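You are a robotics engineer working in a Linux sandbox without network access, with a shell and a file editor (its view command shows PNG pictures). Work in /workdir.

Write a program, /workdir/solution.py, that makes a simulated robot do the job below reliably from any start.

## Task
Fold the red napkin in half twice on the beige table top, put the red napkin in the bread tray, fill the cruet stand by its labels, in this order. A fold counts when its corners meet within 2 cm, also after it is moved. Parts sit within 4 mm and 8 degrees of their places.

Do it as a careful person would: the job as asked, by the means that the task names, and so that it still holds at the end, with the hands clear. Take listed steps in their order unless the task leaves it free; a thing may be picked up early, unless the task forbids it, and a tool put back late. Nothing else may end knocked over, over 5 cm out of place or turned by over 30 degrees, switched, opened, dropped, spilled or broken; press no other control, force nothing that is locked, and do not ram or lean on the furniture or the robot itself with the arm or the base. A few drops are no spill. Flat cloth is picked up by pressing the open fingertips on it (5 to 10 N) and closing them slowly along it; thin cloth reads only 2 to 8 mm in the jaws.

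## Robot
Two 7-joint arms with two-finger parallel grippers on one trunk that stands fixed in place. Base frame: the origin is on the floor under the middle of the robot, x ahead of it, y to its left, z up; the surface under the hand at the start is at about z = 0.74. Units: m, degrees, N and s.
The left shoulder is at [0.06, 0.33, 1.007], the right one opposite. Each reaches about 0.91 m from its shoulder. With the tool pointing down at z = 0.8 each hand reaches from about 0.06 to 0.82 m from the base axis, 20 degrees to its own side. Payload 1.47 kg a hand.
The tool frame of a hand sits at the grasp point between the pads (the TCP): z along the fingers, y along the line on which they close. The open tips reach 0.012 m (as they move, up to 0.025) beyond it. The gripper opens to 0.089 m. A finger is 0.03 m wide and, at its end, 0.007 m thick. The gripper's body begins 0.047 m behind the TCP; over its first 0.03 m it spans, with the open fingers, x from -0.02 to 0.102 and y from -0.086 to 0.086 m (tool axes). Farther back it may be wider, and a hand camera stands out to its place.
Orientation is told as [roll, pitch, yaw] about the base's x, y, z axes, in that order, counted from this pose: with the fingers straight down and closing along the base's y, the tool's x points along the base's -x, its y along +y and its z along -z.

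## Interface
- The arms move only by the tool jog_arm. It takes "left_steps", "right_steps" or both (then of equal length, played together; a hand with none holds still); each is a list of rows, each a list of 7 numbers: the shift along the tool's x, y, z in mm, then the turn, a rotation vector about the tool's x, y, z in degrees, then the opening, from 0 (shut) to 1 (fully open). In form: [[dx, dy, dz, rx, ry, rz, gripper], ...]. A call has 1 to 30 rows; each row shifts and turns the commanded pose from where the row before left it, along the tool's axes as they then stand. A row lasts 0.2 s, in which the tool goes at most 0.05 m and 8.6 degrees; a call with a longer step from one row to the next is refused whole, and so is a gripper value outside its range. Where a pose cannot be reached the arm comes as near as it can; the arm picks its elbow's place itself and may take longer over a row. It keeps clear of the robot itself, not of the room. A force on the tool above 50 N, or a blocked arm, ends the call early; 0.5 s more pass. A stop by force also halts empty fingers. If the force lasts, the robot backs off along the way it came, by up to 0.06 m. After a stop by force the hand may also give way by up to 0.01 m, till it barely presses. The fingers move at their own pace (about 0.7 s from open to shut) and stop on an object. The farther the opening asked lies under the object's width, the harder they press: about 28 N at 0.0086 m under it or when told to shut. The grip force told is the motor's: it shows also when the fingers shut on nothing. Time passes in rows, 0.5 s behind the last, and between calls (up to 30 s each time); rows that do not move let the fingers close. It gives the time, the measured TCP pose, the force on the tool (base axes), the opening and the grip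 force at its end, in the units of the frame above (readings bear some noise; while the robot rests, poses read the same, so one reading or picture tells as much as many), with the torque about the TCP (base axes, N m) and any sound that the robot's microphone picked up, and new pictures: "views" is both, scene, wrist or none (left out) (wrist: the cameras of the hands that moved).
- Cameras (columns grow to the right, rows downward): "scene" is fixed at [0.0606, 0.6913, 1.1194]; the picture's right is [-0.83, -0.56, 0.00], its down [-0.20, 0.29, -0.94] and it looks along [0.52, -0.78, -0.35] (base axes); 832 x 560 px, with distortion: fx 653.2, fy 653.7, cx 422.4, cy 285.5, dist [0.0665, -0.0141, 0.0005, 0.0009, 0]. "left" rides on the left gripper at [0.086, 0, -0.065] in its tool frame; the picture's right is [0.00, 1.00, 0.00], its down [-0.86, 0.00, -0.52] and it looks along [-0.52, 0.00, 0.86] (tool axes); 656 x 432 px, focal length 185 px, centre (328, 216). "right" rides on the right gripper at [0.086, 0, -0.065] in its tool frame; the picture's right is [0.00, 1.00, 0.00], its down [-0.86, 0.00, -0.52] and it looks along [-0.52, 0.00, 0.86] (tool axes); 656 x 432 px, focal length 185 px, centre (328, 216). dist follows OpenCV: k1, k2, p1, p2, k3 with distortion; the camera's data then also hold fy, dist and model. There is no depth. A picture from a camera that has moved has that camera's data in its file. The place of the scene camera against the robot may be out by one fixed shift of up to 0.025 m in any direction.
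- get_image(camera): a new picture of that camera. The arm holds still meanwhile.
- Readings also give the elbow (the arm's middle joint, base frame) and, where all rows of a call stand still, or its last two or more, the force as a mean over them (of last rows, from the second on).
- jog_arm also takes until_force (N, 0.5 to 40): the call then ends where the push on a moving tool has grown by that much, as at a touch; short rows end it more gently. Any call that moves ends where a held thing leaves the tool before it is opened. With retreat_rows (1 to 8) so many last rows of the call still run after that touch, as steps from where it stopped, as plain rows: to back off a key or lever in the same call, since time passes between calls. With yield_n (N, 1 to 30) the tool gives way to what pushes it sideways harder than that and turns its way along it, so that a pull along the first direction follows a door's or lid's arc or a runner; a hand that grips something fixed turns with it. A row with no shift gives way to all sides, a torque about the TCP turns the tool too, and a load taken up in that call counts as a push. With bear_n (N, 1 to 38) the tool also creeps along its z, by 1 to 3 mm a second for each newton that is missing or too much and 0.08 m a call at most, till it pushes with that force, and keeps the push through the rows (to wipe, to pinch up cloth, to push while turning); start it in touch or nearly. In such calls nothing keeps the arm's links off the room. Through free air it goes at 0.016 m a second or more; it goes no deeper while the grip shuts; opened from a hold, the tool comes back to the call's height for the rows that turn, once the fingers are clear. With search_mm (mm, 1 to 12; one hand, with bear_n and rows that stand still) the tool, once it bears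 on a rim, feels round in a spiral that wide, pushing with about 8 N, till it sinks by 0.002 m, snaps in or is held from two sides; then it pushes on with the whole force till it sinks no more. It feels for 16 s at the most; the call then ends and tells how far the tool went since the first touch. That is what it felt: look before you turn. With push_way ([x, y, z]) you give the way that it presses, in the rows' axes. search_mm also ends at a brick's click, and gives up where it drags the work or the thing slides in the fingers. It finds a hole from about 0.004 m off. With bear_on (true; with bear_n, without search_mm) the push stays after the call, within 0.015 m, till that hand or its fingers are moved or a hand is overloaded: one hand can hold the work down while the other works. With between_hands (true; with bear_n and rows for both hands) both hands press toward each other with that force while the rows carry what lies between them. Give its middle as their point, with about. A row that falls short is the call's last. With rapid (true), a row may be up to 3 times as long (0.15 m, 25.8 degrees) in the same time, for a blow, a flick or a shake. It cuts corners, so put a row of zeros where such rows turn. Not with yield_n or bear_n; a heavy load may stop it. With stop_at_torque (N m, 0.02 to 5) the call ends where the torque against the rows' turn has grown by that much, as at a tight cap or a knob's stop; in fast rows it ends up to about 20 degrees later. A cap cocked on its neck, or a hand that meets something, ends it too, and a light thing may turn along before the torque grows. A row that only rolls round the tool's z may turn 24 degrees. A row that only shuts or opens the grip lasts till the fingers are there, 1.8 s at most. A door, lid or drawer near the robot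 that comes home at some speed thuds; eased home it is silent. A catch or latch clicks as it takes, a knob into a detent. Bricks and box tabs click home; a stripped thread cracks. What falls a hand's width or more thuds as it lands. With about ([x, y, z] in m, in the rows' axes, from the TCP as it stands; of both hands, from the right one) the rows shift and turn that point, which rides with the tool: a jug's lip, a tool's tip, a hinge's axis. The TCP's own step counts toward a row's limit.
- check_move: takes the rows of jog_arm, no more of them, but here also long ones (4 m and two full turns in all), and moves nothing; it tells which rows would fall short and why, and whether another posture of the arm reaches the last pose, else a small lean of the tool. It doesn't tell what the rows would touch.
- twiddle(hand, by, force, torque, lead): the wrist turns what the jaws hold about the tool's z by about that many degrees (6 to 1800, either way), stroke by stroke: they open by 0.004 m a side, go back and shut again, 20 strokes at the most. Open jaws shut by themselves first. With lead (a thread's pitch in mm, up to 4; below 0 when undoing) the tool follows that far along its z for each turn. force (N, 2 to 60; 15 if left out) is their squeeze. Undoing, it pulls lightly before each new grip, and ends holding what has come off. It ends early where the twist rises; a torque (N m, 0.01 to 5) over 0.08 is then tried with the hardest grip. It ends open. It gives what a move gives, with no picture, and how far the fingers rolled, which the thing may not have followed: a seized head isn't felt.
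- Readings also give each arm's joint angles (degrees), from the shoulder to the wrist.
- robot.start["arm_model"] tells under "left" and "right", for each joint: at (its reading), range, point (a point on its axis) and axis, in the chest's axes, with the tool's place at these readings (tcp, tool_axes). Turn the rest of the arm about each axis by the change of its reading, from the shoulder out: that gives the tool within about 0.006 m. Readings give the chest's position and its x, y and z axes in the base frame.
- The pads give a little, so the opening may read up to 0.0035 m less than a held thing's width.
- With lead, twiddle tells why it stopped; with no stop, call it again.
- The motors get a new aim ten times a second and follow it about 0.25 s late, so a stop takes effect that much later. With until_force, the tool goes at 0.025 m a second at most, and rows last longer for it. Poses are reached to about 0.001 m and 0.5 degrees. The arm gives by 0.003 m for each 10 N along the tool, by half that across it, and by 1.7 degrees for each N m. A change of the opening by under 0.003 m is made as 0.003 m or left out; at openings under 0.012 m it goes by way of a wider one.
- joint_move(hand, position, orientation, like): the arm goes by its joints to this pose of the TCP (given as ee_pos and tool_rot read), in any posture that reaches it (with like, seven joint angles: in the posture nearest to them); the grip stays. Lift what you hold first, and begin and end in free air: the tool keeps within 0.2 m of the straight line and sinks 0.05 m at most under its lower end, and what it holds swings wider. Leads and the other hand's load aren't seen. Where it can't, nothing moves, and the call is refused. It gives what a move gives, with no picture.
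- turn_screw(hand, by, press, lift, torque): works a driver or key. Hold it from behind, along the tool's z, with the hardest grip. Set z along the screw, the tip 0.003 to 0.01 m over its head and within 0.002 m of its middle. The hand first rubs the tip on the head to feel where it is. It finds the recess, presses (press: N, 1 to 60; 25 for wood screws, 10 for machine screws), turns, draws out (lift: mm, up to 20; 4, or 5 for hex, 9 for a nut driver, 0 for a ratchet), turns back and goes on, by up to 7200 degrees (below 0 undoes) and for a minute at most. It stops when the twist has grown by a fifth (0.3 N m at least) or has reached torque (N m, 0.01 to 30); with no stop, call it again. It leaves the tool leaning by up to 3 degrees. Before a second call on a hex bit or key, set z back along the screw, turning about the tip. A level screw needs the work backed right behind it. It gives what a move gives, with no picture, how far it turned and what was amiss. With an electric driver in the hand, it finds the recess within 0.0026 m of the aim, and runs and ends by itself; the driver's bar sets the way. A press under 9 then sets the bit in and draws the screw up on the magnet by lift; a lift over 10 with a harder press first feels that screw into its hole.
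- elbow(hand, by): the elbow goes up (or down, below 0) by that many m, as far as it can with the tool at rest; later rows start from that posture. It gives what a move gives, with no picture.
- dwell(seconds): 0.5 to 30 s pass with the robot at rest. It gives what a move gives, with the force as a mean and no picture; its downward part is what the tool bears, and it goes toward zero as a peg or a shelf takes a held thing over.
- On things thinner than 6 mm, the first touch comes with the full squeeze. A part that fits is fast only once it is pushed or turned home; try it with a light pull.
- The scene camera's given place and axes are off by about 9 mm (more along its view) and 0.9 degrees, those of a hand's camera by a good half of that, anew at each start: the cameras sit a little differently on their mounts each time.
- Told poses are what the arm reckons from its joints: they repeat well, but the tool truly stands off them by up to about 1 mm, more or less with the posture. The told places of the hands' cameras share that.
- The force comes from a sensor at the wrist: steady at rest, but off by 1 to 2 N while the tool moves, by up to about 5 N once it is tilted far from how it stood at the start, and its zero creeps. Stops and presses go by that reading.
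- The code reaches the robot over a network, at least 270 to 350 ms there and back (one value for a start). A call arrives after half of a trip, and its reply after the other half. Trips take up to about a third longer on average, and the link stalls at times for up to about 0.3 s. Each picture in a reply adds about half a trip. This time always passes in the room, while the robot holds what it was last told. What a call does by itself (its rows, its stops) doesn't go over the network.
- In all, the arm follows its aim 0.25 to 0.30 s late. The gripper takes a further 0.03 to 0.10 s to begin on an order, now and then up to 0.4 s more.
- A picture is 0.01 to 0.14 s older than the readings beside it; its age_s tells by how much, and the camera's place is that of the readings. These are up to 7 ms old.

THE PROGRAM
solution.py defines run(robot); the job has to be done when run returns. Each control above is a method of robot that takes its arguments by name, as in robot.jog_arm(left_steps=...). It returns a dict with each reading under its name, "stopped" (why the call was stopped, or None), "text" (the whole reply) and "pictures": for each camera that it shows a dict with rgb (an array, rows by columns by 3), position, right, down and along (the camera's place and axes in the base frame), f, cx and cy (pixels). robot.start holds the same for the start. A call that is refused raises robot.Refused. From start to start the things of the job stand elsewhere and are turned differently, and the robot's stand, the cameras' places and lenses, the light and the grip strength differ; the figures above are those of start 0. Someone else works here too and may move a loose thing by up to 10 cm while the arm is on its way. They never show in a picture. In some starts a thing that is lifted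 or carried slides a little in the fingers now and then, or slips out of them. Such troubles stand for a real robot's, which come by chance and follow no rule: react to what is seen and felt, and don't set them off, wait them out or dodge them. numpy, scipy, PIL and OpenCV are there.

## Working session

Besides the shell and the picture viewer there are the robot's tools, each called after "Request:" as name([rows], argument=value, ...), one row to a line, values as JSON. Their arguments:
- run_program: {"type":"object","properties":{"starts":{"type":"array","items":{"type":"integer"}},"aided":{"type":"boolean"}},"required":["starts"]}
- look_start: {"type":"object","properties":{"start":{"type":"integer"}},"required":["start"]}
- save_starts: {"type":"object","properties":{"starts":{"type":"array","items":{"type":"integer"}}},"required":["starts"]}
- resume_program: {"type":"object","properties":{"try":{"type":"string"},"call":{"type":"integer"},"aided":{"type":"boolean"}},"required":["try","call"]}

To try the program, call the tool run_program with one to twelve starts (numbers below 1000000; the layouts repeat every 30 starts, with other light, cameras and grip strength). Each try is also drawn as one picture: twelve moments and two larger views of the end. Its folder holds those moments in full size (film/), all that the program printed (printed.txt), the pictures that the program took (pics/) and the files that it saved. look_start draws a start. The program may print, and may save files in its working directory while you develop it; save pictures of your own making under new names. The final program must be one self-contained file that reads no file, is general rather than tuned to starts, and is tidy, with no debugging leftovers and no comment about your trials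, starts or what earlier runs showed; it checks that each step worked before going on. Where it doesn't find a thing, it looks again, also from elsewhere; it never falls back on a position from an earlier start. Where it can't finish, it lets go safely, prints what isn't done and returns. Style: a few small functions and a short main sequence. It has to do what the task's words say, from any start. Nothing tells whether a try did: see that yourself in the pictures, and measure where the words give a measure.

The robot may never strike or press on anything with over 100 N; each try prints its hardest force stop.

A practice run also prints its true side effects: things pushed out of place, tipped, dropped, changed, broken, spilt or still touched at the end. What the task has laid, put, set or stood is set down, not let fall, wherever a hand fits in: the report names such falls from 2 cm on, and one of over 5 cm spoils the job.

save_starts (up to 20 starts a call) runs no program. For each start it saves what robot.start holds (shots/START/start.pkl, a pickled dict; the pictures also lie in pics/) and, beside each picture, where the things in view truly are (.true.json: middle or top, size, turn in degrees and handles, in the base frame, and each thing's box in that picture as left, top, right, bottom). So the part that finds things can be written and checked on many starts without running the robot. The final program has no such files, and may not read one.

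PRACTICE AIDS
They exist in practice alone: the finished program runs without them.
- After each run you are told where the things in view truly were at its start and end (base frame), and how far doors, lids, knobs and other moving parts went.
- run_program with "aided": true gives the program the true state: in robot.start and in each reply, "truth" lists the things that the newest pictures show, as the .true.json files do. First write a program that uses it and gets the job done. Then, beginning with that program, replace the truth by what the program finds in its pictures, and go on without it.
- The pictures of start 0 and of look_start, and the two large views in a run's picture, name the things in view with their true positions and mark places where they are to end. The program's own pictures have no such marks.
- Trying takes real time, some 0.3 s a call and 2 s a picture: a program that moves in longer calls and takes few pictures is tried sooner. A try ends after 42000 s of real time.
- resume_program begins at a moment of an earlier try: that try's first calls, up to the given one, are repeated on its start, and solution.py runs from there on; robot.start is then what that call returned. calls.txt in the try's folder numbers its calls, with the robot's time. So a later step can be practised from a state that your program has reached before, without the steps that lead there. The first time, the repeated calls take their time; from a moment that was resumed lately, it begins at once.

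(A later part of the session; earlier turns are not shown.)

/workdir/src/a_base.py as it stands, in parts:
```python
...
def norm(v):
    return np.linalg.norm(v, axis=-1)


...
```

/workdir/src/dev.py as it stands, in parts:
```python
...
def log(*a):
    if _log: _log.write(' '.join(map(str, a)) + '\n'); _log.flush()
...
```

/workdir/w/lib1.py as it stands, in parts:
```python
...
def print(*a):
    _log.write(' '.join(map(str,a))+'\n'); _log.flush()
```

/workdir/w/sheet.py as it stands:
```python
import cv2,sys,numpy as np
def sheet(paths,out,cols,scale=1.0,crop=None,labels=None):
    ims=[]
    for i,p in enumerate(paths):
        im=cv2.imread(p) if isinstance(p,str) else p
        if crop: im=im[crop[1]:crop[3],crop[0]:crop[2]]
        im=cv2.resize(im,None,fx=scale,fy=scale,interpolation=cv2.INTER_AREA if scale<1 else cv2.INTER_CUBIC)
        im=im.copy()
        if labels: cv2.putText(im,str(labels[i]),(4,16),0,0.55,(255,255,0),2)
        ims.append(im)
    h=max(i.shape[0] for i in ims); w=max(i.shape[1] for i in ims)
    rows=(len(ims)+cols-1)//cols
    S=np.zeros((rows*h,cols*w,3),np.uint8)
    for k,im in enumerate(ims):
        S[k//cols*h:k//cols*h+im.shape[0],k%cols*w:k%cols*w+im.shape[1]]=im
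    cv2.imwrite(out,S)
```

```bash
cd /workdir; cat src/c_find.py src/d_cruets.py src/dev.py w/x2.py w/x1.py mk.sh
```

```text
# ---------------------------------------------------------------- finding rigid things

SHORT, TALL = 0.062, 0.095
CRUETS = {"salt": SHORT, "pepper": SHORT, "oil": TALL, "vinegar": TALL, "herbs": SHORT}
UP = vec(0, 0, 1)
RING_PITCH, RING_FLOOR, RING_TOP = 0.05, 0.005, 0.025


def edge_score(views, outline):
    """How well outlines follow edges in the views, from 0 to 1; outline(view) gives their points and tangents."""
    total, seen, most = 0, 0, 0
    for view in views:
        points, tangents = outline(view)
        u, v = np.moveaxis(unit(view.project(points + 0.002 * tangents) - view.project(points)), -1, 0)
        uu, uv, vv = np.moveaxis(view.sample(view.slopes, points), -1, 0)
        along = uu * u * u + 2 * uv * u * v + vv * v * v
        rise = np.maximum(np.sqrt(np.abs(uu + vv - along)) - np.sqrt(np.abs(along)), 0)
        weight = view.sees(points)
        total, seen, most = total + (weight * rise / (rise + 0.08)).sum(-1), seen + weight.sum(-1), points.shape[-2]
    return total / np.maximum(seen, 0.8 * most * min(len(views), 2))


def refine(score, guess, steps):
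    """Climb from a guess to the nearest top of score; returns the place and its score."""
    offsets = grid(*[(0, -1, 1, -2, 2)] * len(guess)) * steps
    for scale in (0.5, 0.25, 0.1):
        values = score(guess + scale * offsets)
        guess = guess + scale * offsets[values.argmax()]
    return guess, values.max()


def search(score, middle, reach, steps):
    """The best place within reach of middle, and its score."""
    places = middle + grid(*[np.arange(-r, r + s / 2, s) for r, s in zip(reach, steps)])
    values = np.concatenate([score(places[i:i + 3000]) for i in range(0, len(places), 3000)])
    return max((refine(score, place, steps) for place in places[np.argsort(-values)[:4]]), key=lambda hit: hit[1])


def placed(places, points, directions=False):
    """Points (or directions) of a thing's own frame, for the thing standing at each (x, y, turn)."""
    turned_points = points @ turned(np.outer(places[:, 2], UP)).mT
    return turned_points if directions else turned_points + np.c_[places[:, :2], np.full(len(places), TABLE_Z)][:, None]


def segments(ends, count):
    """Points and tangents along straight lines."""
    ends = np.array(ends, float)
    points = np.linspace(ends[:, 0], ends[:, 1], count, axis=1)
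    return points.reshape(-1, 3), unit(ends[:, 1] - ends[:, 0]).repeat(count, 0)


def circle(centre, radius, count):
    out = np.c_[heading(np.arange(count) * 360 / count), np.zeros(count)]
    return centre + radius * out, np.cross(UP, out)


def find_shape(views, parts, middle, reach, steps):
    """Where a thing with these outline parts stands, as (x, y, turn), and how well it fits there."""
    points, tangents = (np.concatenate(column) for column in zip(*parts))

    def score(places):
        outline = placed(places, points), placed(places, tangents, directions=True)
        return edge_score(views, lambda view: outline)

    return search(score, middle, reach, vec(steps))


def find_table(views):
    """The table's middle, from its near and left edges."""
    edges = segments([[(-0.378, -0.1, 0), (-0.378, 0.34, 0)], [(-0.36, 0.359, 0), (0.1, 0.359, 0)]], 25)
    return find_shape(views, [edges], vec(0.63, 0.02, 0), (0.14, 0.14, 0), (0.003, 0.003, 1))


def find_tray(views, middle, reach):
    sides = [[turned(turn * UP) @ (0.115, y, 0.035) for y in (-0.09, 0.09)] for turn in range(0, 360, 90)]
    return find_shape(views, [segments(sides, 8)], middle, reach, (0.005, 0.005, 3))


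def slots(stand, x=0.0, z=RING_FLOOR):
    """The five places along the stand, from left to right."""
    return placed(stand[None], np.array([(x, RING_PITCH * (2 - i), z) for i in range(5)]))[0]


def find_stand(views, middle, reach):
    """The stand's middle ring and its turn, from the rims of the rings and the frames of the labels."""
    parts = []
    for y in RING_PITCH * np.arange(-2, 3):
        parts.append(circle(vec(0, y, RING_TOP), 0.0185, 8))
        parts.append(segments([[(x, y - 0.014, 0.004), (x, y + 0.014, 0.004)] for x in (-0.023, -0.036)], 2))
        parts.append(segments([[(-0.026, y + s, 0.004), (-0.033, y + s, 0.004)] for s in (-0.0213, 0.0213)], 2))
    return find_shape(views, parts, middle, reach, (0.003, 0.003, 1.5))


def cruet_outline(height, feet, up):
    """The outline of cruets with these feet and axes, as edge_score wants it."""
    if height == SHORT:
        sides, cap, collar = [(0.012, 0.0157), (0.024, 0.016), (0.035, 0.0155), (0.045, 0.0143)], 0.0135, 0.05
    else:
        sides, cap, collar = [(0.02, 0.0158), (0.04, 0.0158), (0.058, 0.0158), (0.087, 0.0085)], 0.0085, 0.08
    marks = [(z, r, turn, 1) for z, r in sides for turn in (-90, 90)]
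    marks += [(height - 0.002, cap, turn, 0) for turn in range(0, 360, 36)]
    marks += [(collar, cap, turn, 0) for turn in (-45, 0, 45)]
    z, radius, turn, lengthwise = np.array(marks).T[..., None]
    up = np.broadcast_to(up, feet.shape)[:, None]

    def outline(view):
        across = unit(np.cross(up, view.position - feet[:, None] - height * up))
        out = np.cos(np.radians(turn)) * np.cross(across, up) + np.sin(np.radians(turn)) * across
        return feet[:, None] + z * up + radius * out, np.where(lengthwise, up, np.cross(up, out))

    return outline


def upright_score(views, height, z=TABLE_Z):
    return lambda places: edge_score(views, cruet_outline(height, np.c_[places, np.full(len(places), z)], UP))


# ---------------------------------------------------------------- cruets

GRIP_HEIGHT, CARRY_Z, WIDE, LOOSE = 0.047, 0.93, 0.054, 0.040
PLATE = 0.004


class Scene:
    """Where things were last seen; the stand and the tray as (x, y, turn)."""

    def __init__(self, table, stand, tray, cruets):
        self.table, self.stand, self.tray, self.cruets = table, stand, tray, cruets
        self.rings = {}

    def obstacles(self, *but):
        things = {name: box(vec(at, TABLE_Z), (0.004, 0.004, CRUETS[name] - 0.01), rounding=0.013)
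                  for name, at in self.cruets.items()}
        things["rings"] = box(vec(self.stand[:2], TABLE_Z), (0.022, 0.122, RING_TOP), (0, 0, self.stand[2]))
        things["plate"] = box(slots(self.stand, -0.009, 0)[2], (0.034, 0.128, 0.004), (0, 0, self.stand[2]))
        things["tray"] = box(vec(self.tray[:2], TABLE_Z), (0.1, 0.1, 0.018), (0, 0, self.tray[2]), 0.018)
        return furniture(self.table) + [thing for name, thing in things.items() if name not in but]


def hold_pose(foot, spin, tilt):
    """Hand poses that hold an upright cruet with its foot at this point."""
    pose = np.c_[np.tile(foot, (len(spin), 1)), spin, np.asarray(tilt)[..., None] * heading(spin)]
    pose[:, :3] += (0, 0, GRIP_HEIGHT) - 0.008 * tool_axes(pose)[..., 2]
    return pose


def best_hold(arm, foot, tilt, opening, boxes, start=None):
    """The roomiest way to hold a cruet there: its merit, the pose, and the posture over it."""
    offset, swing = grid(np.arange(-135, 136, 15), [0] if arm.sign > 0 else [0, -20, -40]).T
    poses = hold_pose(foot, bearing(foot[:2] - arm.shoulder[:2]) + offset, tilt)
    raised = poses.copy()
    raised[:, 2] = CARRY_Z
    (low, low_ok), (high, high_ok) = arm.inverse(poses, swing), arm.inverse(raised, swing)
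    way = np.linspace(low, high, 4)
    if start is not None:
        way = np.concatenate([way, np.linspace(start + 0 * high, high, 12)[2:]])
    room = arm.clearance(way.reshape(-1, 7), opening, boxes).reshape(len(way), -1).min(0)
    merit = np.minimum(room, 0.015) - 1e-4 * abs(tilt) - 2e-5 * np.abs(offset) - 3e-5 * np.abs(swing)
    best = np.where(low_ok & high_ok, merit, -1).argmax()
    return merit[best] if low_ok[best] and high_ok[best] else -1, poses[best], high[best]


def best_hand(rig, scene, name, source, target, in_stand):
    """Merit, hand and tilt of the best way to carry a cruet from source to target."""
    options = []
    for hand, tilt in itertools.product(HANDS, (0, 15, 28, 40)):
        arm = rig.arms[hand]
        if max(norm(source[:2] - arm.shoulder[:2]), norm(target[:2] - arm.shoulder[:2])) < 0.74 + 0.004 * tilt:
            pick = best_hold(arm, source, tilt, WIDE, scene.obstacles(name))[0]
            place = best_hold(arm, target, tilt, LOOSE, scene.obstacles(name, *(("rings", "plate") if in_stand else ())))[0]
            options.append((min(pick, place) + 0.1 * max(pick, place), hand, tilt))
    return max(options, default=(-1, None, 0))


# ================================================================ DEV
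import os, re, pickle, time, traceback
np.set_printoptions(precision=3, suppress=True, linewidth=170)
START = int(re.findall(r'start(\d+)', os.getcwd())[-1]) if 'start' in os.getcwd() else -1
TRUTH = {}
_log = open('log.txt', 'a') if START >= 0 else None
_t0 = time.time()
def log(*a):
    if _log: _log.write(' '.join(map(str, a)) + '\n'); _log.flush()
class Spy:
    def __init__(s, robot):
        s.r = robot; s.start = robot.start; s.Refused = robot.Refused; s.n = 0; s.calls = 0; s.last = robot.start; s.tag = ''; s.take(robot.start); s.rig = None
    def take(s, o):
        tr = o.get('truth')
        if tr:
            for t in (tr['things'] if isinstance(tr, dict) else tr): TRUTH[t['name']] = t
        if 'left_ee_pos' in o: s.last = o
    def __getattr__(s, name):
        def f(**kw):
            s.calls += 1
            try: o = getattr(s.r, name)(**kw)
            except s.Refused as e:
                log('REFUSED', name, str(e)[:200]); raise
            s.take(o)
            if o.get('stopped'): log(f'  #{s.calls} t{o.get("time")} STOP', o['stopped'][:90])
            if name != 'get_image':
                m = re.findall(r'(?:sound|heard|thud|click)[^\n]*', o.get('text', ''))
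                if m: log(f'  #{s.calls} SOUND', m)
            for h, p in (o.get('pictures') or {}).items():
                pickle.dump(dict(pic=p, truth=dict(TRUTH), last={k: v for k, v in s.last.items() if k not in ('pictures', 'arm_model')},
                                 shift=s.rig.shifts.get(h) if s.rig else None), open(f'shot_{s.calls:03d}_{h}_{s.tag}.pkl', 'wb'))
            return o
        return f
def say(rig, hand, tag=''):
    o = rig.reading
    log(f"#{rig.robot.calls} t{o['time']} wall{time.time()-_t0:.0f} {tag} {hand}", rig.pose(hand), 'q', rig.joints(hand).round(), 'F', o[hand + '_wrist_force'], 'w', o[hand + '_grip_width'])
def devrig(robot):
    spy = Spy(robot); rig = Rig(spy); spy.rig = rig; return rig
def nap(tag=''):
    n = TRUTH.get('red napkin')
    if n:
        c = np.array(n['own_corners']); d = np.sort([norm(a - b) for a, b in itertools.combinations(c, 2)])
        log('  NAP', tag, n['own_corners'], 'top', n['top_z'], 'mm', (1000 * d).round().astype(int))
def peek(rig, tag, *cams):
    rig.robot.tag = tag
    for c in cams: rig.picture(c)
    for h in HANDS: say(rig, h, tag)
    if cams: nap(tag)
def dev_start(rig):
    """table from truth, calibration, hands to the look pose"""
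    rig.robot.tag = 'cal'
    pics = {h: [rig.robot.start['pictures'][h]] if 'pictures' in rig.robot.start and h in rig.robot.start['pictures'] else [] for h in HANDS}
    rig.travel('left', vec(.40, .22, 1.1, 90, 0, 0)); pics['left'].append(rig.picture('left'))
    T = vec(TRUTH['beige table top']['top'][:2]); mid = T + SPREAD_AT
    rig.rest('right')
    for h, s in zip(HANDS, (1, -1)):
        rig.travel(h, vec(mid + (0, .1 * s), 1.03, 90 * s, 0, 0)); pics[h].append(rig.picture(h))
        rig.shifts[h] = calibrate(pics[h], rig.pose(h)[:3], rig.tool(h)); log('shift', h, rig.shifts[h])
    pickle.dump((T, rig.shifts), open(f'/workdir/w/state_{START}.pkl', 'wb'))
    return T
def dev_resume(rig):
    T, rig.shifts = pickle.load(open(f'/workdir/w/state_{START}.pkl', 'rb')); return T
ROUNDS = 8
CREASE, TRAY_OPEN = 0.0, 0.05
OPENINGS = (0.058, 0.075) if START % 60 < 30 else (0.07, 0.08)
NM = dict(salt='salt cellar', pepper='pepper pot', oil='oil cruet', vinegar='vinegar cruet', herbs='herb shaker')
def true_scene(T):
    tr = TRUTH['bread tray']; st = vec(TRUTH['cruet stand']['centre'][:2])
    return Scene(T, vec(st + (.009, 0), 0), vec(tr['centre'][:2], wrap(tr['yaw'], 0, 90)), {n: vec(TRUTH[NM[n]]['centre'][:2]) for n in NM if NM[n] in TRUTH})
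def look(rig, scene, tag):
    rig.robot.tag = 'look' + tag; n = look_at_napkin(rig, scene.table + SPREAD_AT); rig.picture('scene')
    log('ROUND', tag, 'call', rig.robot.calls, 'area', round(n.area, 3), side_lengths(n.corners()), n.corners().round(3).tolist()); nap(); return n
def run(robot):
    rig=devrig(robot); spy=rig.robot
    try:
        T=dev_start(rig); sc=true_scene(T)
        n,side=spread(rig,sc)
        first_fold(rig,sc,n,side); n=look(rig,sc,'F1')
        if n.area>.62: return
        r=second_fold(rig,sc,n,side); n=look(rig,sc,'F2')
        if n.area>.36 or r is None: return
        put_in_tray(rig,sc,*r)
        rig.move({'left':dict(to=vec(sc.tray[:2]+(-.04,0),.93),opening=OPEN)}); peek(rig,'tray','left','scene')
    except Exception: log(traceback.format_exc())
NM=dict(salt='salt cellar',pepper='pepper pot',oil='oil cruet',vinegar='vinegar cruet',herbs='herb shaker')
def tpos(n): return vec(TRUTH[NM[n]]['centre'][:2])
def tinfo(n): t=TRUTH[NM[n]]; return t['centre'],t['tilt'],t['foot_top_z']
SURVEY={'left':[(-.12,.13,1.02,90,0,15),(.0,-.03,1.0,90,0,15),(-.08,.18,1.02,0,15,0)],'right':[(-.12,-.15,1.02,-90,0,-15),(.0,-.04,1.0,-90,0,-15),(-.08,-.18,1.02,0,15,0)]}
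def carry(rig,sc,n,tg,in_stand):
    spy=rig.robot
    src=vec(tpos(n),TABLE_Z); m,h,tilt=best_hand(rig,sc,n,src,tg,in_stand); arm=rig.arms[h]
    rig.rest([x for x in HANDS if x!=h][0])
    for k in range(3):
        src=vec(tpos(n),TABLE_Z); sc.cruets[n]=src[:2]
        m1,pose,q=best_hold(arm,src,tilt,WIDE,sc.obstacles(n),rig.joints(h)); log(n,h,tilt,'merit',round(m,3),round(m1,3),'q',q.round())
        if rig.swing_to(h,q): return False
        say(rig,h,'over'); spy.tag=n+'-over'; rig.look(h)
        if norm(tpos(n)-src[:2])<.003: break
        log('MOVED',src,tpos(n))
    rig.move({h:dict(to=vec(pose[:2],TABLE_Z+CRUETS[n]+.045,pose[3:]),opening=WIDE)}); spy.tag=n+'-low'; rig.look(h)
    if norm(tpos(n)-src[:2])>.003: log('MOVED LATE',src,tpos(n)); rig.move({h:dict(z=CARRY_Z)}); return False
    if rig.move({h:dict(to=pose)},until_force=4): say(rig,h,'touch'); rig.move({h:dict(z=CARRY_Z)}); return False
    rig.move({h:dict(opening=0)}); say(rig,h,'grip'); spy.tag=n+'-grip'; rig.look(h); log(tinfo(n))
    st=rig.move({h:dict(z=CARRY_Z)},step=.025); spy.tag=n+'-held'; rig.look(h); say(rig,h,'held'); log(tinfo(n))
    if st or rig.width(h)<.02: log('LOST'); rig.move({h:dict(opening=OPEN)}); return False
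    m2,pose,q=best_hold(arm,tg,tilt,LOOSE,sc.obstacles(n,'stand'),rig.joints(h)); log('place merit',round(m2,3),'q',q.round())
    st=rig.swing_to(h,q); spy.tag=n+'-above'; rig.look(h); log(tinfo(n))
    if st or rig.width(h)<.02: log('LOST'); rig.move({h:dict(opening=OPEN)}); return False
    st=rig.move({h:dict(to=pose+(0,0,.04,0,0,0))},step=.025); spy.tag=n+'-hover'; rig.look(h); say(rig,h,'hover'); log(tinfo(n),tg)
    pose[:2]+=rig.pose(h)[:2]-tpos(n)-(pose[:2]-tg[:2])+(heading(START*77+len(n)*50)*[0,.002,.003,.004][START%4] if in_stand else 0)
    rig.move({h:dict(to=pose+(0,0,.033,0,0,0))})
    rig.move({h:dict(to=pose-(0,0,.008,0,0,0))},until_force=3,step=.003); say(rig,h,'down'); log('dz',round(rig.pose(h)[2]-pose[2],4))
    if rig.pose(h)[2]-pose[2]>.01:
        rig.move({h:dict(rows=3)},bear_n=6,search_mm=6,push_way=(rig.tool(h).T@(0,0,-1)).tolist()); say(rig,h,'search'); log(rig.reading['text'][:300]); log('dz',round(rig.pose(h)[2]-pose[2],4))
    rig.move({h:dict(opening=LOOSE)}); rig.move({h:[dict(z=CARRY_Z),dict(opening=OPEN)]},step=.025); spy.tag=n+'-done'; rig.look(h); log('END',n,tinfo(n),'err',(tpos(n)-tg[:2]).round(4))
    sc.cruets[n]=tpos(n); return True
def run(robot):
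    rig=devrig(robot); spy=rig.robot
    try:
        rig.travel('left',vec(.40,.22,1.1,-90,0,0)); say(rig,'left'); spy.tag='first'; rig.look('left')
        T=vec(TRUTH['beige table top']['top'][:2]); F=furniture(T)
        rig.rest('right'); say(rig,'right','rest'); spy.tag='survey'
        for h in HANDS:
            for p in SURVEY[h]: rig.travel(h,vec(p)+vec(T,0,0,0,0),F); rig.look(h); say(rig,h,'survey')
            rig.rest(h)
        tr=TRUTH['bread tray']; st=vec(TRUTH['cruet stand']['centre'][:2])
        sc=Scene(T,vec(st,0),vec(tr['centre'][:2],tr['yaw']),{n:tpos(n) for n in NM})
        for i,n in enumerate(CRUETS):
            for k in range(2):
                st=vec(TRUTH['cruet stand']['centre'][:2]); tg=vec(st+(.009,.1-.05*i),TABLE_Z+PLATE)
                if TRUTH[NM[n]]['tilt']>10: break
                if best_hand(rig,sc,n,vec(tpos(n),TABLE_Z),tg,True)[0]<-.02: log('NO PLAN',n); break
                if carry(rig,sc,n,tg,True): break
        for h in HANDS: rig.rest(h)
    except Exception: log(traceback.format_exc())
#!/bin/sh
cd /workdir; cat src/[a-h]_*.py src/dev.py w/$1.py > solution.py; python3 -c "import solution" && wc -l solution.py
```

```bash
cd /workdir; sed -i "s/elif ' pinched ' in l:/elif ' pinched ' in l and 'NAP' not in l:/" w/sum.py; python3 w/sum.py '018*'; cat w/cl.py w/lg.sh
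```

```text
018_start68 
 R0 #10 a0.211 T w28 w21 
 R1 #24 a0.371 H w21 w16 
 R2 #36 a0.814 H w21 w21 
 R3 #48 a0.994 [317 326 d444/465] w21 w0 STOP:n row 1 (right hand): the force on the tool passed its limit at 56 N ( 
 R4 #56 a0.971 [291 332 d439/456] H w21 w21 
 R5 #68 a1.006 [267 328 d416/463] H w21 w21 
 R6 #80 a0.994 [322 335 d461/464] w0 w21 
 RF1 #89 a1.028 [316 336 d462/463]
018_start75 
 R0 #11 a0.208 T w16 w19 
 R1 #25 a0.59 H w19 w19 
 R2 #37 a0.912 [278 323 d433/444] H w19 w19 
 R3 #49 a0.984 [289 322 d433/446] H w19 w12 
 R4 #61 a0.941 [289 329 d443/450] Hflip w19 w19 
 R5 #73 a0.918 H w16 w16 
 R6 #85 a0.852 H w19 w24 
 R7 #97 a0.927 [271 328 d425/429] H w16 w19 <run_path>.Failed: the napkin does not lie flat
018_start79 STOP:right hand): the arm was blocked; the commanded pose is now the measur STOP:right hand): the arm was blocked; the commanded pose is now the measur 
 R0 #11 a0.216 T w23 w16 
 R1 #25 a0.571 H w21 w21 
 R2 #37 a0.953 [295 321 d434/436] w12 w0 
 R3 #45 a0.986 [317 326 d447/463] w21 w21 hang[9 15] laid[11 14] 
 RF1 #58 a0.511 [11 14] SHORT [('left', array([  0.396,   0.167,   0.783, 115.2  ,   4.215,  - w37 w28 hang<9 14 25> laid<4 7 22> 
 RF2 #73 a0.268 <5 7 23> w28 w888 hang<23 34 65> laid<18 23 49> tray<18 21 52>
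018_start98 
 R0 #11 a0.208 T w27 w32 
 R1 #25 a0.585 H w20 w24 
 R2 #37 a0.927 [272 318 d427/427] H w20 w20 
 R3 #49 a0.949 [310 321 d428/464] w16 w16 hang[42 56] laid[18 31] 
 RF1 #62 a0.507 [18 29] w36 w27 hang<27 31 61> laid<21 25 58> 
 RF2 #77 a0.275 <21 22 55> w20 w888
018_start105 
 R0 #11 a0.2 T w53 w20 
 R1 #25 a0.347 T w11 w20 
 R2 #39 a0.265 T w24 w20 
 R3 #53 a0.626 [252 299 d377/407] T w24 w15 
 R4 #67 a0.373 T w24 w24 
 R5 #81 a0.56 T w29 w15 
 R6 #95 a0.312 H w20 w20 
 R7 #107 a0.915 [287 320 d423/432] H w24 w20 <run_path>.Failed: the napkin does not lie flat
018_start109 
 R0 #10 a0.22 T w24 w19 
 R1 #24 a0.336 H w24 w19 
 R2 #36 a0.714 H w19 w19 
 R3 #48 a1.01 [318 333 d452/464] w19 w19 hang[7 26] laid[19 22] 
 RF1 #61 a0.517 [19 21] w29 w104 hang<27 32 52> laid<18 27 69> 
 RF2 #76 a0.267 <18 27 67> w24 w883 hang<17 34 43> laid<15 15 53> tray<15 17 53>
exec(open('/workdir/w/dv.py').read())
ims=[];lab=[]
for run in runs(sys.argv[1]):
    for f in sorted(sum([glob.glob(f'{run}/shot_{p}.pkl') for p in sys.argv[4:]],[])):
        d=load(f); v=View(d['pic']); im=d['pic']['rgb'][...,::-1].copy()
        if 'scene' in f: u=v.project(vec(d['truth']['red napkin']['centre'])); im=cv2.getRectSubPix(im,(440,330),(float(u[0]),float(u[1])))
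        else: im=im[20:350,108:548]
        ims.append(im); lab.append(run.split('/')[-1].replace('start','')+' '+f.split('shot_')[1][:-4])
sheet(ims,'/workdir/w/a.jpg',int(sys.argv[2]),float(sys.argv[3]),labels=lab)
#!/bin/sh
sed -E 's/ q \[[^]]*\]//; s/wall[0-9]+ //; s/ +/ /g' /workdir/runs/$1*/log.txt | grep -E "${2:-.}" | cut -c1-${3:-150}
```

```bash
cd /workdir; ls runs/018_start79/*.pkl | sed 's/.*shot_//' | tr '\n' ' '; python3 w/cl.py '018_start79' 4 0.9 '06*' '07*' '08*' '09*'; w/lg.sh 018_start79 'NAP|ROUND' 200 | tail -14
```

```text
002_left_cal.pkl 006_left_cal.pkl 008_right_cal.pkl 010_left_look0.pkl 011_right_look0.pkl 018_scene_hang.pkl 020_left_laid.pkl 021_right_laid.pkl 024_left_look1.pkl 025_right_look1.pkl 030_scene_hang.pkl 032_left_laid.pkl 033_right_laid.pkl 036_left_look2.pkl 037_right_look2.pkl 044_left_look3.pkl 045_right_look3.pkl 050_scene_hang.pkl 052_left_laid.pkl 053_right_laid.pkl 056_left_lookF1.pkl 057_right_lookF1.pkl 058_scene_lookF1.pkl 062_left_pinched.pkl 063_right_pinched.pkl 065_scene_hang.pkl 067_left_laid.pkl 068_right_laid.pkl 071_left_lookF2.pkl 072_right_lookF2.pkl 073_scene_lookF2.pkl 078_left_pinched.pkl 080_scene_hang.pkl 082_left_laid.pkl 085_left_tray.pkl 086_scene_tray.pkl  NAP [[0.292, 0.277, 0.741], [0.608, 0.257, 0.742], [0.599, -0.069, 0.741], [0.28, -0.046, 0.743]] top 0.75 mm [317 320 323 326 447 463]
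 NAP hang [[0.617, 0.087, 0.751], [0.613, 0.073, 0.751], [0.315, -0.056, 0.751], [0.322, -0.051, 0.75]] top 0.916 mm [ 9 15 316 325 326 334]
 NAP laid [[0.605, 0.112, 0.745], [0.601, 0.102, 0.748], [0.3, -0.038, 0.741], [0.312, -0.031, 0.742]] top 0.758 mm [ 11 14 318 326 332 340]
ROUND F1 call 58 area 0.511 [0.33 0.162 0.328 0.152] [[0.301, -0.033], [0.602, 0.102], [0.533, 0.249], [0.239, 0.105]]
 NAP [[0.605, 0.111, 0.745], [0.601, 0.101, 0.748], [0.302, -0.04, 0.741], [0.314, -0.032, 0.742]] top 0.754 mm [ 11 14 316 324 331 339]
 NAP pinched [[0.589, 0.11, 0.745], [0.584, 0.102, 0.747], [0.32, -0.029, 0.741], [0.328, -0.024, 0.741]] top 0.776 mm [ 9 10 285 293 295 303]
 NAP hang [[0.561, 0.088, 0.744], [0.562, 0.086, 0.753], [0.553, 0.067, 0.754], [0.548, 0.076, 0.744]] top 0.919 mm [ 9 14 18 19 21 25]
 NAP laid [[0.531, 0.067, 0.748], [0.527, 0.065, 0.748], [0.524, 0.046, 0.744], [0.532, 0.063, 0.742]] top 0.765 mm [ 4 7 8 19 20 22]
ROUND F2 call 73 area 0.268 [0.164 0.156 0.153 0.161] [[0.384, -0.013], [0.526, 0.069], [0.451, 0.206], [0.316, 0.134]]
 NAP [[0.531, 0.067, 0.748], [0.526, 0.065, 0.748], [0.523, 0.046, 0.744], [0.532, 0.063, 0.742]] top 0.761 mm [ 5 7 9 19 20 23]
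 NAP pinched [[0.52, 0.062, 0.748], [0.507, 0.062, 0.749], [0.513, 0.041, 0.743], [0.521, 0.058, 0.743]] top 0.781 mm [ 6 13 16 19 23 23]
 NAP hang [[0.423, -0.087, 0.782], [0.409, -0.104, 0.79], [0.452, -0.145, 0.784], [0.448, -0.11, 0.782]] top 0.955 mm [23 34 35 40 60 65]
 NAP laid [[0.434, -0.124, 0.752], [0.417, -0.139, 0.754], [0.454, -0.169, 0.756], [0.448, -0.132, 0.745]] top 0.777 mm [18 23 33 39 48 49]
 NAP tray [[0.432, -0.122, 0.752], [0.417, -0.137, 0.752], [0.457, -0.168, 0.752], [0.447, -0.129, 0.745]] top 0.779 mm [18 21 32 41 51 52]
```

View /workdir/w/a.jpg

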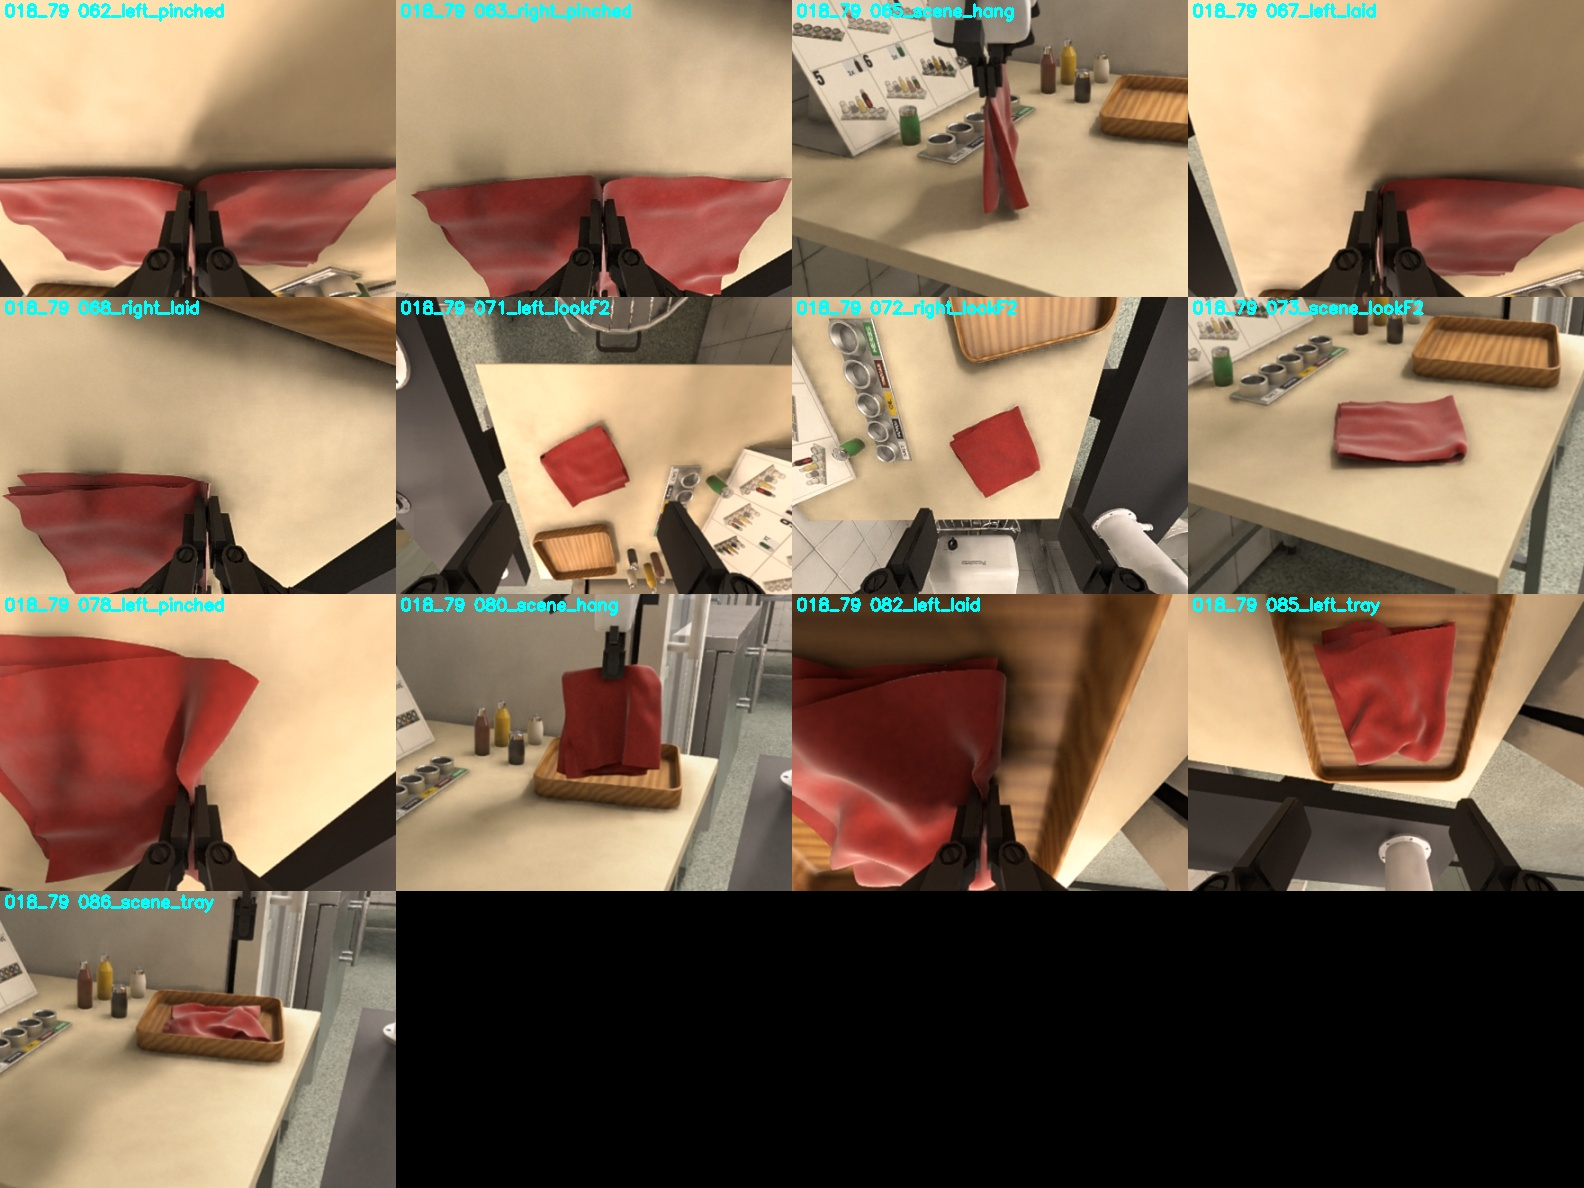

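```bash
cd /workdir; cat > w/r1.py <<'E'
import re,glob,numpy as np
np.set_printoptions(precision=0,suppress=True,linewidth=150)
num=lambda s:[float(x) for x in re.findall(r'-?\d+\.?\d*(?:e-?\d+)?',s)]
for run in sorted(glob.glob('/workdir/runs/01[78]*')):
    L=open(run+'/log.txt').read().split('\n'); st={}
    for l in L:
        if l.startswith('pair'): st={'H':l.split()[1:3],'c0':st.get('last'),'p':[num(x) for x in re.findall(r'\[([^\]]*)\]',l)]}
        elif ' laid left' in l or ' laid right' in l: st[l.split()[4]]=num(re.findall(r'\[([^\]]*)\]',l)[0])
        elif 'NAP' in l:
            c=np.array(num(l.split('top')[0])).reshape(4,3)
            if 'NAP laid' in l: st['laid']=c
            elif l.split()[1].startswith('['):
                if st.get('H',[0])[0]=='True' and 'laid' in st and st['c0'] is not None:
                    out=[]
                    for h,p in zip(('left','right'),st['p']):
                        p=np.array(p); q=np.array(st[h]); i=np.linalg.norm(st['c0'][:,:2]-p[:2],axis=1).argmin()
                        def rel(c,p):
                            a=np.radians(p[3]); d=c[:2]-p[:2]; return 1000*np.array([d@(np.cos(a),np.sin(a)),d@(-np.sin(a),np.cos(a))])
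                        out.append(f"{h[0]} before{rel(st['c0'][i],p)} held{rel(st['laid'][i],q)} z{1000*(st['laid'][i,2]-.74):.0f} after{rel(c[i],q)}")
                    print(run[-11:],st['H'][1][0],' | '.join(out))
                st={'last':c}
E
python3 w/r1.py; python3 w/cl.py '018_start75' 4 0.8 '*laid'
```

```text
Traceback (most recent call last):
  File "/workdir/w/r1.py", line 10, in <module>
    c=np.array(num(l.split('top')[0])).reshape(4,3)
ValueError: cannot reshape array of size 13 into shape (4,3)
```

View /workdir/w/a.jpg

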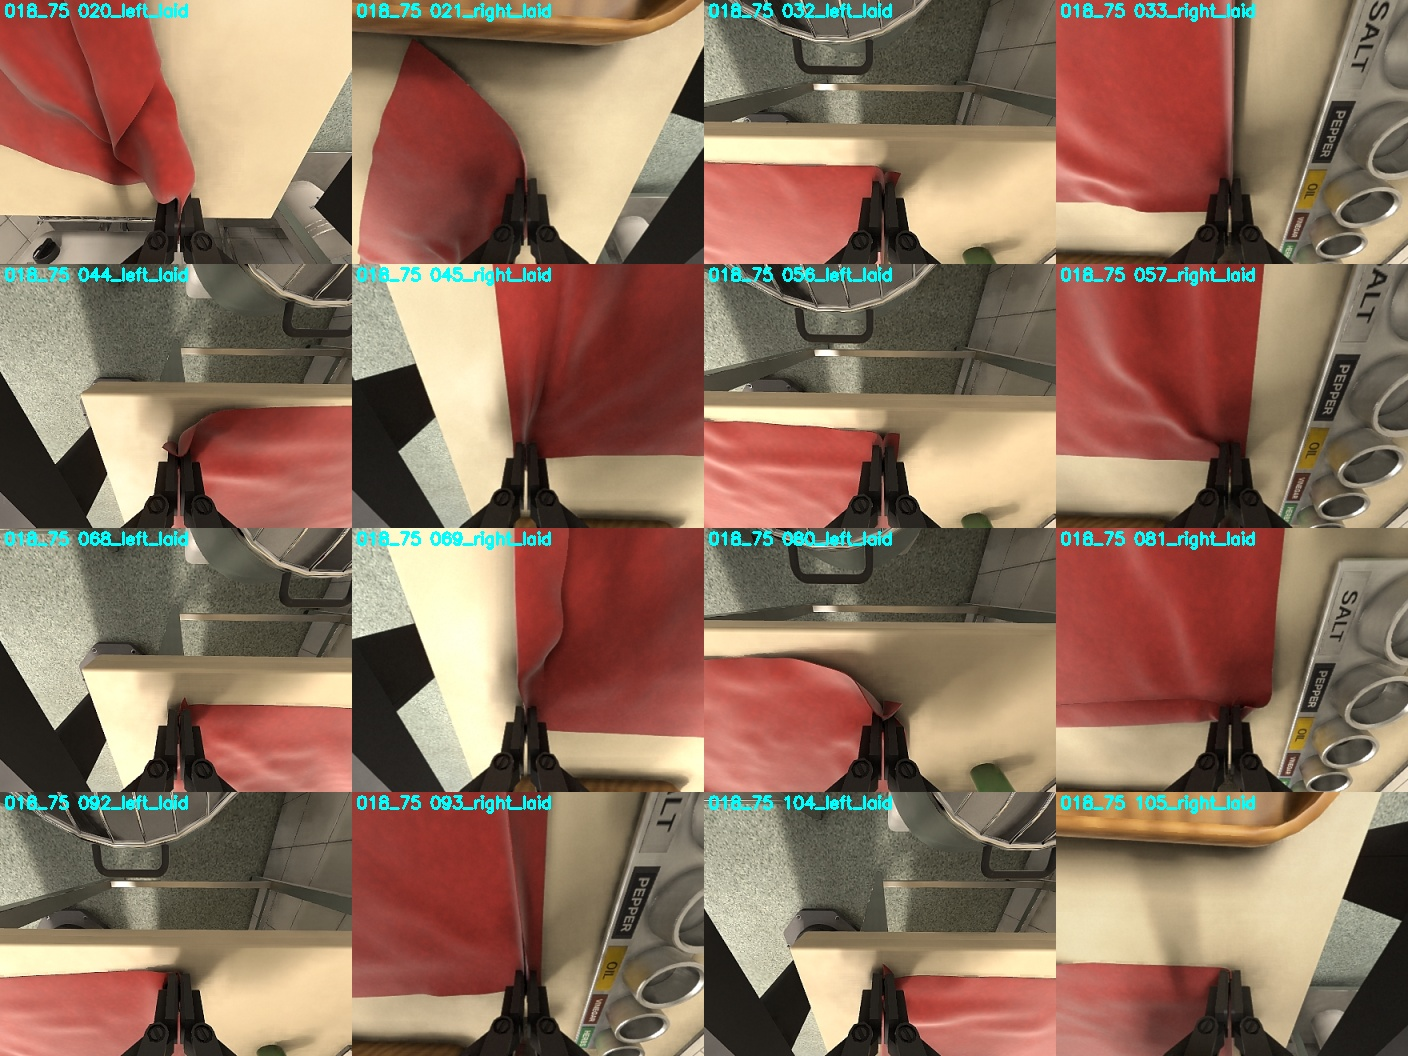

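```bash
cd /workdir; sed -i "s/c=np.array(num(l.split('top')\[0\]))/c=np.array(num(l[l.index('[['):].split('top')[0]))/" w/r1.py; python3 w/r1.py
```

```text
Traceback (most recent call last):
  File "/workdir/w/r1.py", line 10, in <module>
    c=np.array(num(l[l.index('[['):].split('top')[0])).reshape(4,3)
ValueError: cannot reshape array of size 13 into shape (4,3)
```

```bash
cd /workdir; sed -i "s/c=np.array(num(l\[l.index('\[\['):\].split('top')\[0\]))/c=np.array(num(l[l.index('[['):l.index(']]')]))/" w/r1.py; python3 w/r1.py 2>&1 | tail -40
```

```text
18_start105 F l before[ 20. -25.] held[ 18. -13.] z1 after[ 12. -27.] | r before[-28.  35.] held[-112.  -16.] z14 after[-114.  -17.]
18_start109 F l before[  4. -25.] held[-5. -8.] z3 after[-9.  5.] | r before[19. 20.] held[20. 13.] z1 after[16. 35.]
18_start109 F l before[ 23. -21.] held[ 21. -13.] z1 after[ 20. -31.] | r before[-12. -24.] held[-16. -10.] z0 after[-15. -31.]
018_start68 F l before[ 14. -24.] held[ 20. -14.] z1 after[ 19. -32.] | r before[-39.  35.] held[-17.   6.] z29 after[-1. 28.]
018_start68 F l before[18. 22.] held[21. 13.] z1 after[14. 28.] | r before[-18.  26.] held[-16.  13.] z1 after[-13.  33.]
018_start68 F l before[ 26. -26.] held[ 26. -15.] z2 after[ 21. -30.] | r before[15. 26.] held[18. 14.] z1 after[16. 32.]
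018_start68 F l before[ 20. -22.] held[ 25. -14.] z1 after[ 20. -31.] | r before[-16. -24.] held[-11. -13.] z1 after[ -7. -28.]
018_start75 F l before[ 27. -23.] held[ 19. -12.] z1 after[ 10. -26.] | r before[-35. -23.] held[-30.  -0.] z10 after[-30.  10.]
018_start75 F l before[37. 11.] held[28. 11.] z24 after[41. 19.] | r before[-14.  31.] held[-16.  12.] z6 after[-7. 32.]
018_start75 F l before[ 19. -24.] held[ 22. -11.] z1 after[ 13. -35.] | r before[-21. -24.] held[-23. -12.] z7 after[-23. -10.]
018_start75 T l before[ 13. -28.] held[23. -4.] z2 after[ 20. -12.] | r before[-12. -27.] held[-15. -14.] z2 after[-19. -10.]
018_start75 F l before[ 56. -14.] held[40. -8.] z30 after[ 57. -17.] | r before[ 11. -24.] held[ 19. -10.] z1 after[ 19. -26.]
018_start75 F l before[7. 2.] held[4. 1.] z18 after[11. 12.] | r before[-11.   1.] held[-14.  -1.] z18 after[ -6. -12.]
018_start79 F l before[ 18. -25.] held[ 18. -13.] z1 after[ 18. -32.] | r before[40. -1.] held[37.  6.] z1 after[46. 20.]
018_start98 F l before[ 19. -22.] held[ 17. -12.] z1 after[ 13. -27.] | r before[30. 29.] held[33. 13.] z1 after[25. 11.]
018_start98 F l before[14. 26.] held[15. 14.] z1 after[13. 29.] | r before[ 13. -15.] held[10. -3.] z4 after[ 11. -17.]
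```

```bash
cd /workdir; cat w/x6.py; cat w/n5.py; cat w/dv.py; sed -n '44,46p;72,74p' runs/018_start79/calls.txt | cut -c1-120; ls runs | tail -8
```

```text
def pair(rig,mid,z,ac,span,lean):
    return {h:dict(to=vec(mid+a.sign*span/2*heading(ac),z,wrap(ac+90-90*a.sign,bearing(mid-a.shoulder[:2])),-a.sign*lean*heading(ac)),opening=.05) for h,a in rig.arms.items()}
def check(rig,ways):
    rows={h+'_steps':as_rows(np.array([vec(rig.pose(h),.05),waypoint(vec(rig.pose(h),.05),w)])) for h,w in ways.items()}
    return rig.robot.r.check_move(**rows)['text'][:420].replace('\n',' ')
def run(robot):
    rig=devrig(robot); spy=rig.robot
    try:
        T=dev_resume(rig); mid=vec(.5,.118)
        rig.move({'left':dict(to=vec(.39,.35,1.03))})
        rig.travel('right',vec(.62,.118,.92,0,0,0)); rig.travel('left',vec(.38,.3,.92,-178,0,0)); rig.move({'left':dict(to=vec(.38,.118,.92))})
        for h in HANDS: say(rig,h); log(rig.joints(h), rig.reading[h+'_elbow'])
        for lean in (0,10,20,30): log(lean,check(rig,pair(rig,mid,.77,180,.12,lean)))
    except Exception: log(traceback.format_exc())
# dry run of the cloth steps with a kinematic stand-in
exec(open('w/dv.py').read())
def log(*a): print('   ',*a)
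def peek(*a): pass
def nap(*a): pass
OPENINGS=(.06,);CREASE,TRAY_OPEN=0,.05
class Fake(Rig):
    def __init__(s,st):
        s.arms={h:Arm(st,h) for h in HANDS}; s.opening=dict.fromkeys(HANDS,OPEN); s.p={}; s.scene=None; s.bad=[]
    def pose(s,h): return s.p[h].copy()
    def rest(s,h): s.p[h]=vec(.135,-.275,1.3,0,0,0)
    def width(s,h): return .004
    def move(s,ways,step=.04,**o):
        ways={h:w if isinstance(w,list) else [w] for h,w in ways.items()}
        for pts in itertools.zip_longest(*ways.values(),fillvalue={}):
            a=dict(s.p)
            for h,p in zip(ways,pts): s.p[h]=waypoint(vec(s.p[h],0),p)[:6]
            for f in (.5,1):
                P={h:a[h]+f*(s.p[h]-a[h]) for h in HANDS}
                for h in ways:
                    arm=s.arms[h]; q,ok=arm.inverse(P[h][None],0); c=arm.clearance(q,.04,furniture(s.scene.table))[0]
                    if not ok[0] or c<0: s.bad.append((h,P[h].round(2).tolist(),bool(ok[0]),round(float(c),3)))
                (l,r),(rr,_)=(hand_balls(P[h][:3],tool_axes(P[h]),.04) for h in HANDS); g=(norm(l[:,None]-rr)-r[:,None]-r).min()
                if g<.02: s.bad.append(('gap',round(float(g),3),P['left'].round(2).tolist(),P['right'].round(2).tolist()))
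class Shape(Napkin):
    def __init__(s,c,a,b,turn):
        k=c+np.array([(-a,-b),(a,-b),(a,b),(-a,b),(-a,-b)])/2@np.array([heading(turn),heading(turn+90)])
        s.outline=np.concatenate([np.linspace(p,q,int(norm(p-q)/.002),endpoint=False) for p,q in zip(k,k[1:])]); s.area=a*b/SIDE**2
if __name__=='__main__':
  st=load('shots/0/start.pkl')
  for T,tray in (((.66,-.05),(.44,-.25,0)),((.66,.05),(.427,-.15,-3)),((.61,-.05),(.39,-.221,11)),((.56,.1),(.32,-.08,0)),((.71,.1),(.55,-.13,0)),((.56,-.05),(.33,-.25,0))):
    for side in (1,-1):
        T=vec(T); sc=Scene(T,vec(T+(.061,.03),0),vec(tray),{}); rig=Fake(st); rig.scene=sc
        def home(): rig.p={h:vec(T+SPREAD_AT+(0,.1*a.sign),1.03,90*a.sign,0,0) for h,a in rig.arms.items()}
        def rep(t):
            if rig.bad: print(T,side,t,len(rig.bad),rig.bad[0])
            rig.bad=[]
        home(); first_fold(rig,sc,Shape(T+SPREAD_AT,.315,.315,0),side); rep('F1')
        home(); r=second_fold(rig,sc,Shape(T+FOLD_AT,.32,.152,FOLD_LINE),side); rep('F2')
        if r is None: print(T,side,'no F2'); continue
        home(); put_in_tray(rig,sc,*r); rep('tray2')
        if side>0:
            home(); pull_square(rig,Shape(T+SPREAD_AT,.315,.315,0).corners()+[(.01,.01),(0,0),(0,0),(0,0)],.012); rep('pullA')
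            home(); pull_square(rig,Shape(T+SPREAD_AT,.315,.315,0).corners()-[(.01,.01),(0,0),(0,0),(0,0)],.012); rep('pullB')
import sys,glob,pickle,re,time;sys.path.insert(0,'/workdir/w')
import os
SRC=[f for f in sorted(glob.glob('/workdir/src/[a-h]_*.py'))]
exec(''.join(open(f).read() for f in SRC))
from sheet import sheet
np.set_printoptions(precision=3,suppress=True,linewidth=200)
NM=dict(salt='salt cellar',pepper='pepper pot',oil='oil cruet',vinegar='vinegar cruet',herbs='herb shaker')
C0=np.array([.086,0,-.065]); _a=np.radians(31.1); A0=np.array([[0,1,0],[-np.cos(_a),0,-np.sin(_a)],[-np.sin(_a),0,np.cos(_a)]]).T
def load(f): return pickle.load(open(f,'rb'))
def runs(pat): return sorted(glob.glob('/workdir/runs/'+pat),key=lambda r:[int(x) for x in re.findall(r'\d+',r)])
def frame(pic):
    v=View(pic); tool=v.axes@A0.T; return v.position-tool@C0,tool
def shift_of(run,h):
    f=f'{run}/shift_{h}.npy'
    if not os.path.exists(f):
        pics=[d['pic'] for d in map(load,sorted(glob.glob(f'{run}/shot_*_{h}_*.pkl'))) if d['last'][h+'_grip_width']>.088][:6]
        np.save(f,calibrate(pics,*frame(pics[-1])))
    return np.load(f)
def view_of(f):
    d=load(f); h=f.split('/')[-1].split('_')[2]; tcp,tool=frame(d['pic']); w=d['last'][h+'_grip_width']
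    v=View(d['pic'],d['shift'] if d.get('shift') is not None and np.any(d['shift']) else shift_of(os.path.dirname(f),h)).hide_fingers(tcp,tool,w); v.truth=d['truth']; v.last=d['last']; v.hand=h; v.tcp=tcp; v.tool=tool; v.name=f.split('start')[-1].replace('/shot','')[:-4]; return v
def views(run,pat): return [view_of(f) for f in sorted(glob.glob(f'{run}/shot_{pat}.pkl'))]
def plane(v,o,u,w,nu,nw):
    """image with rows along w, cols along u"""
    P=o+np.arange(nw)[:,None,None]*vec(w)+np.arange(nu)[None,:,None]*vec(u); return v.sample(v.rgb,P)[...,::-1].clip(0,255).astype(np.uint8).copy()
44 110.2 s get_image
45 110.7 s get_image
46 117.0 s jog_arm
72 169.5 s get_image
73 170.2 s get_image
74 172.6 s joint_move
016_start38
017_start38
018_start105
018_start109
018_start68
018_start75
018_start79
018_start98
```

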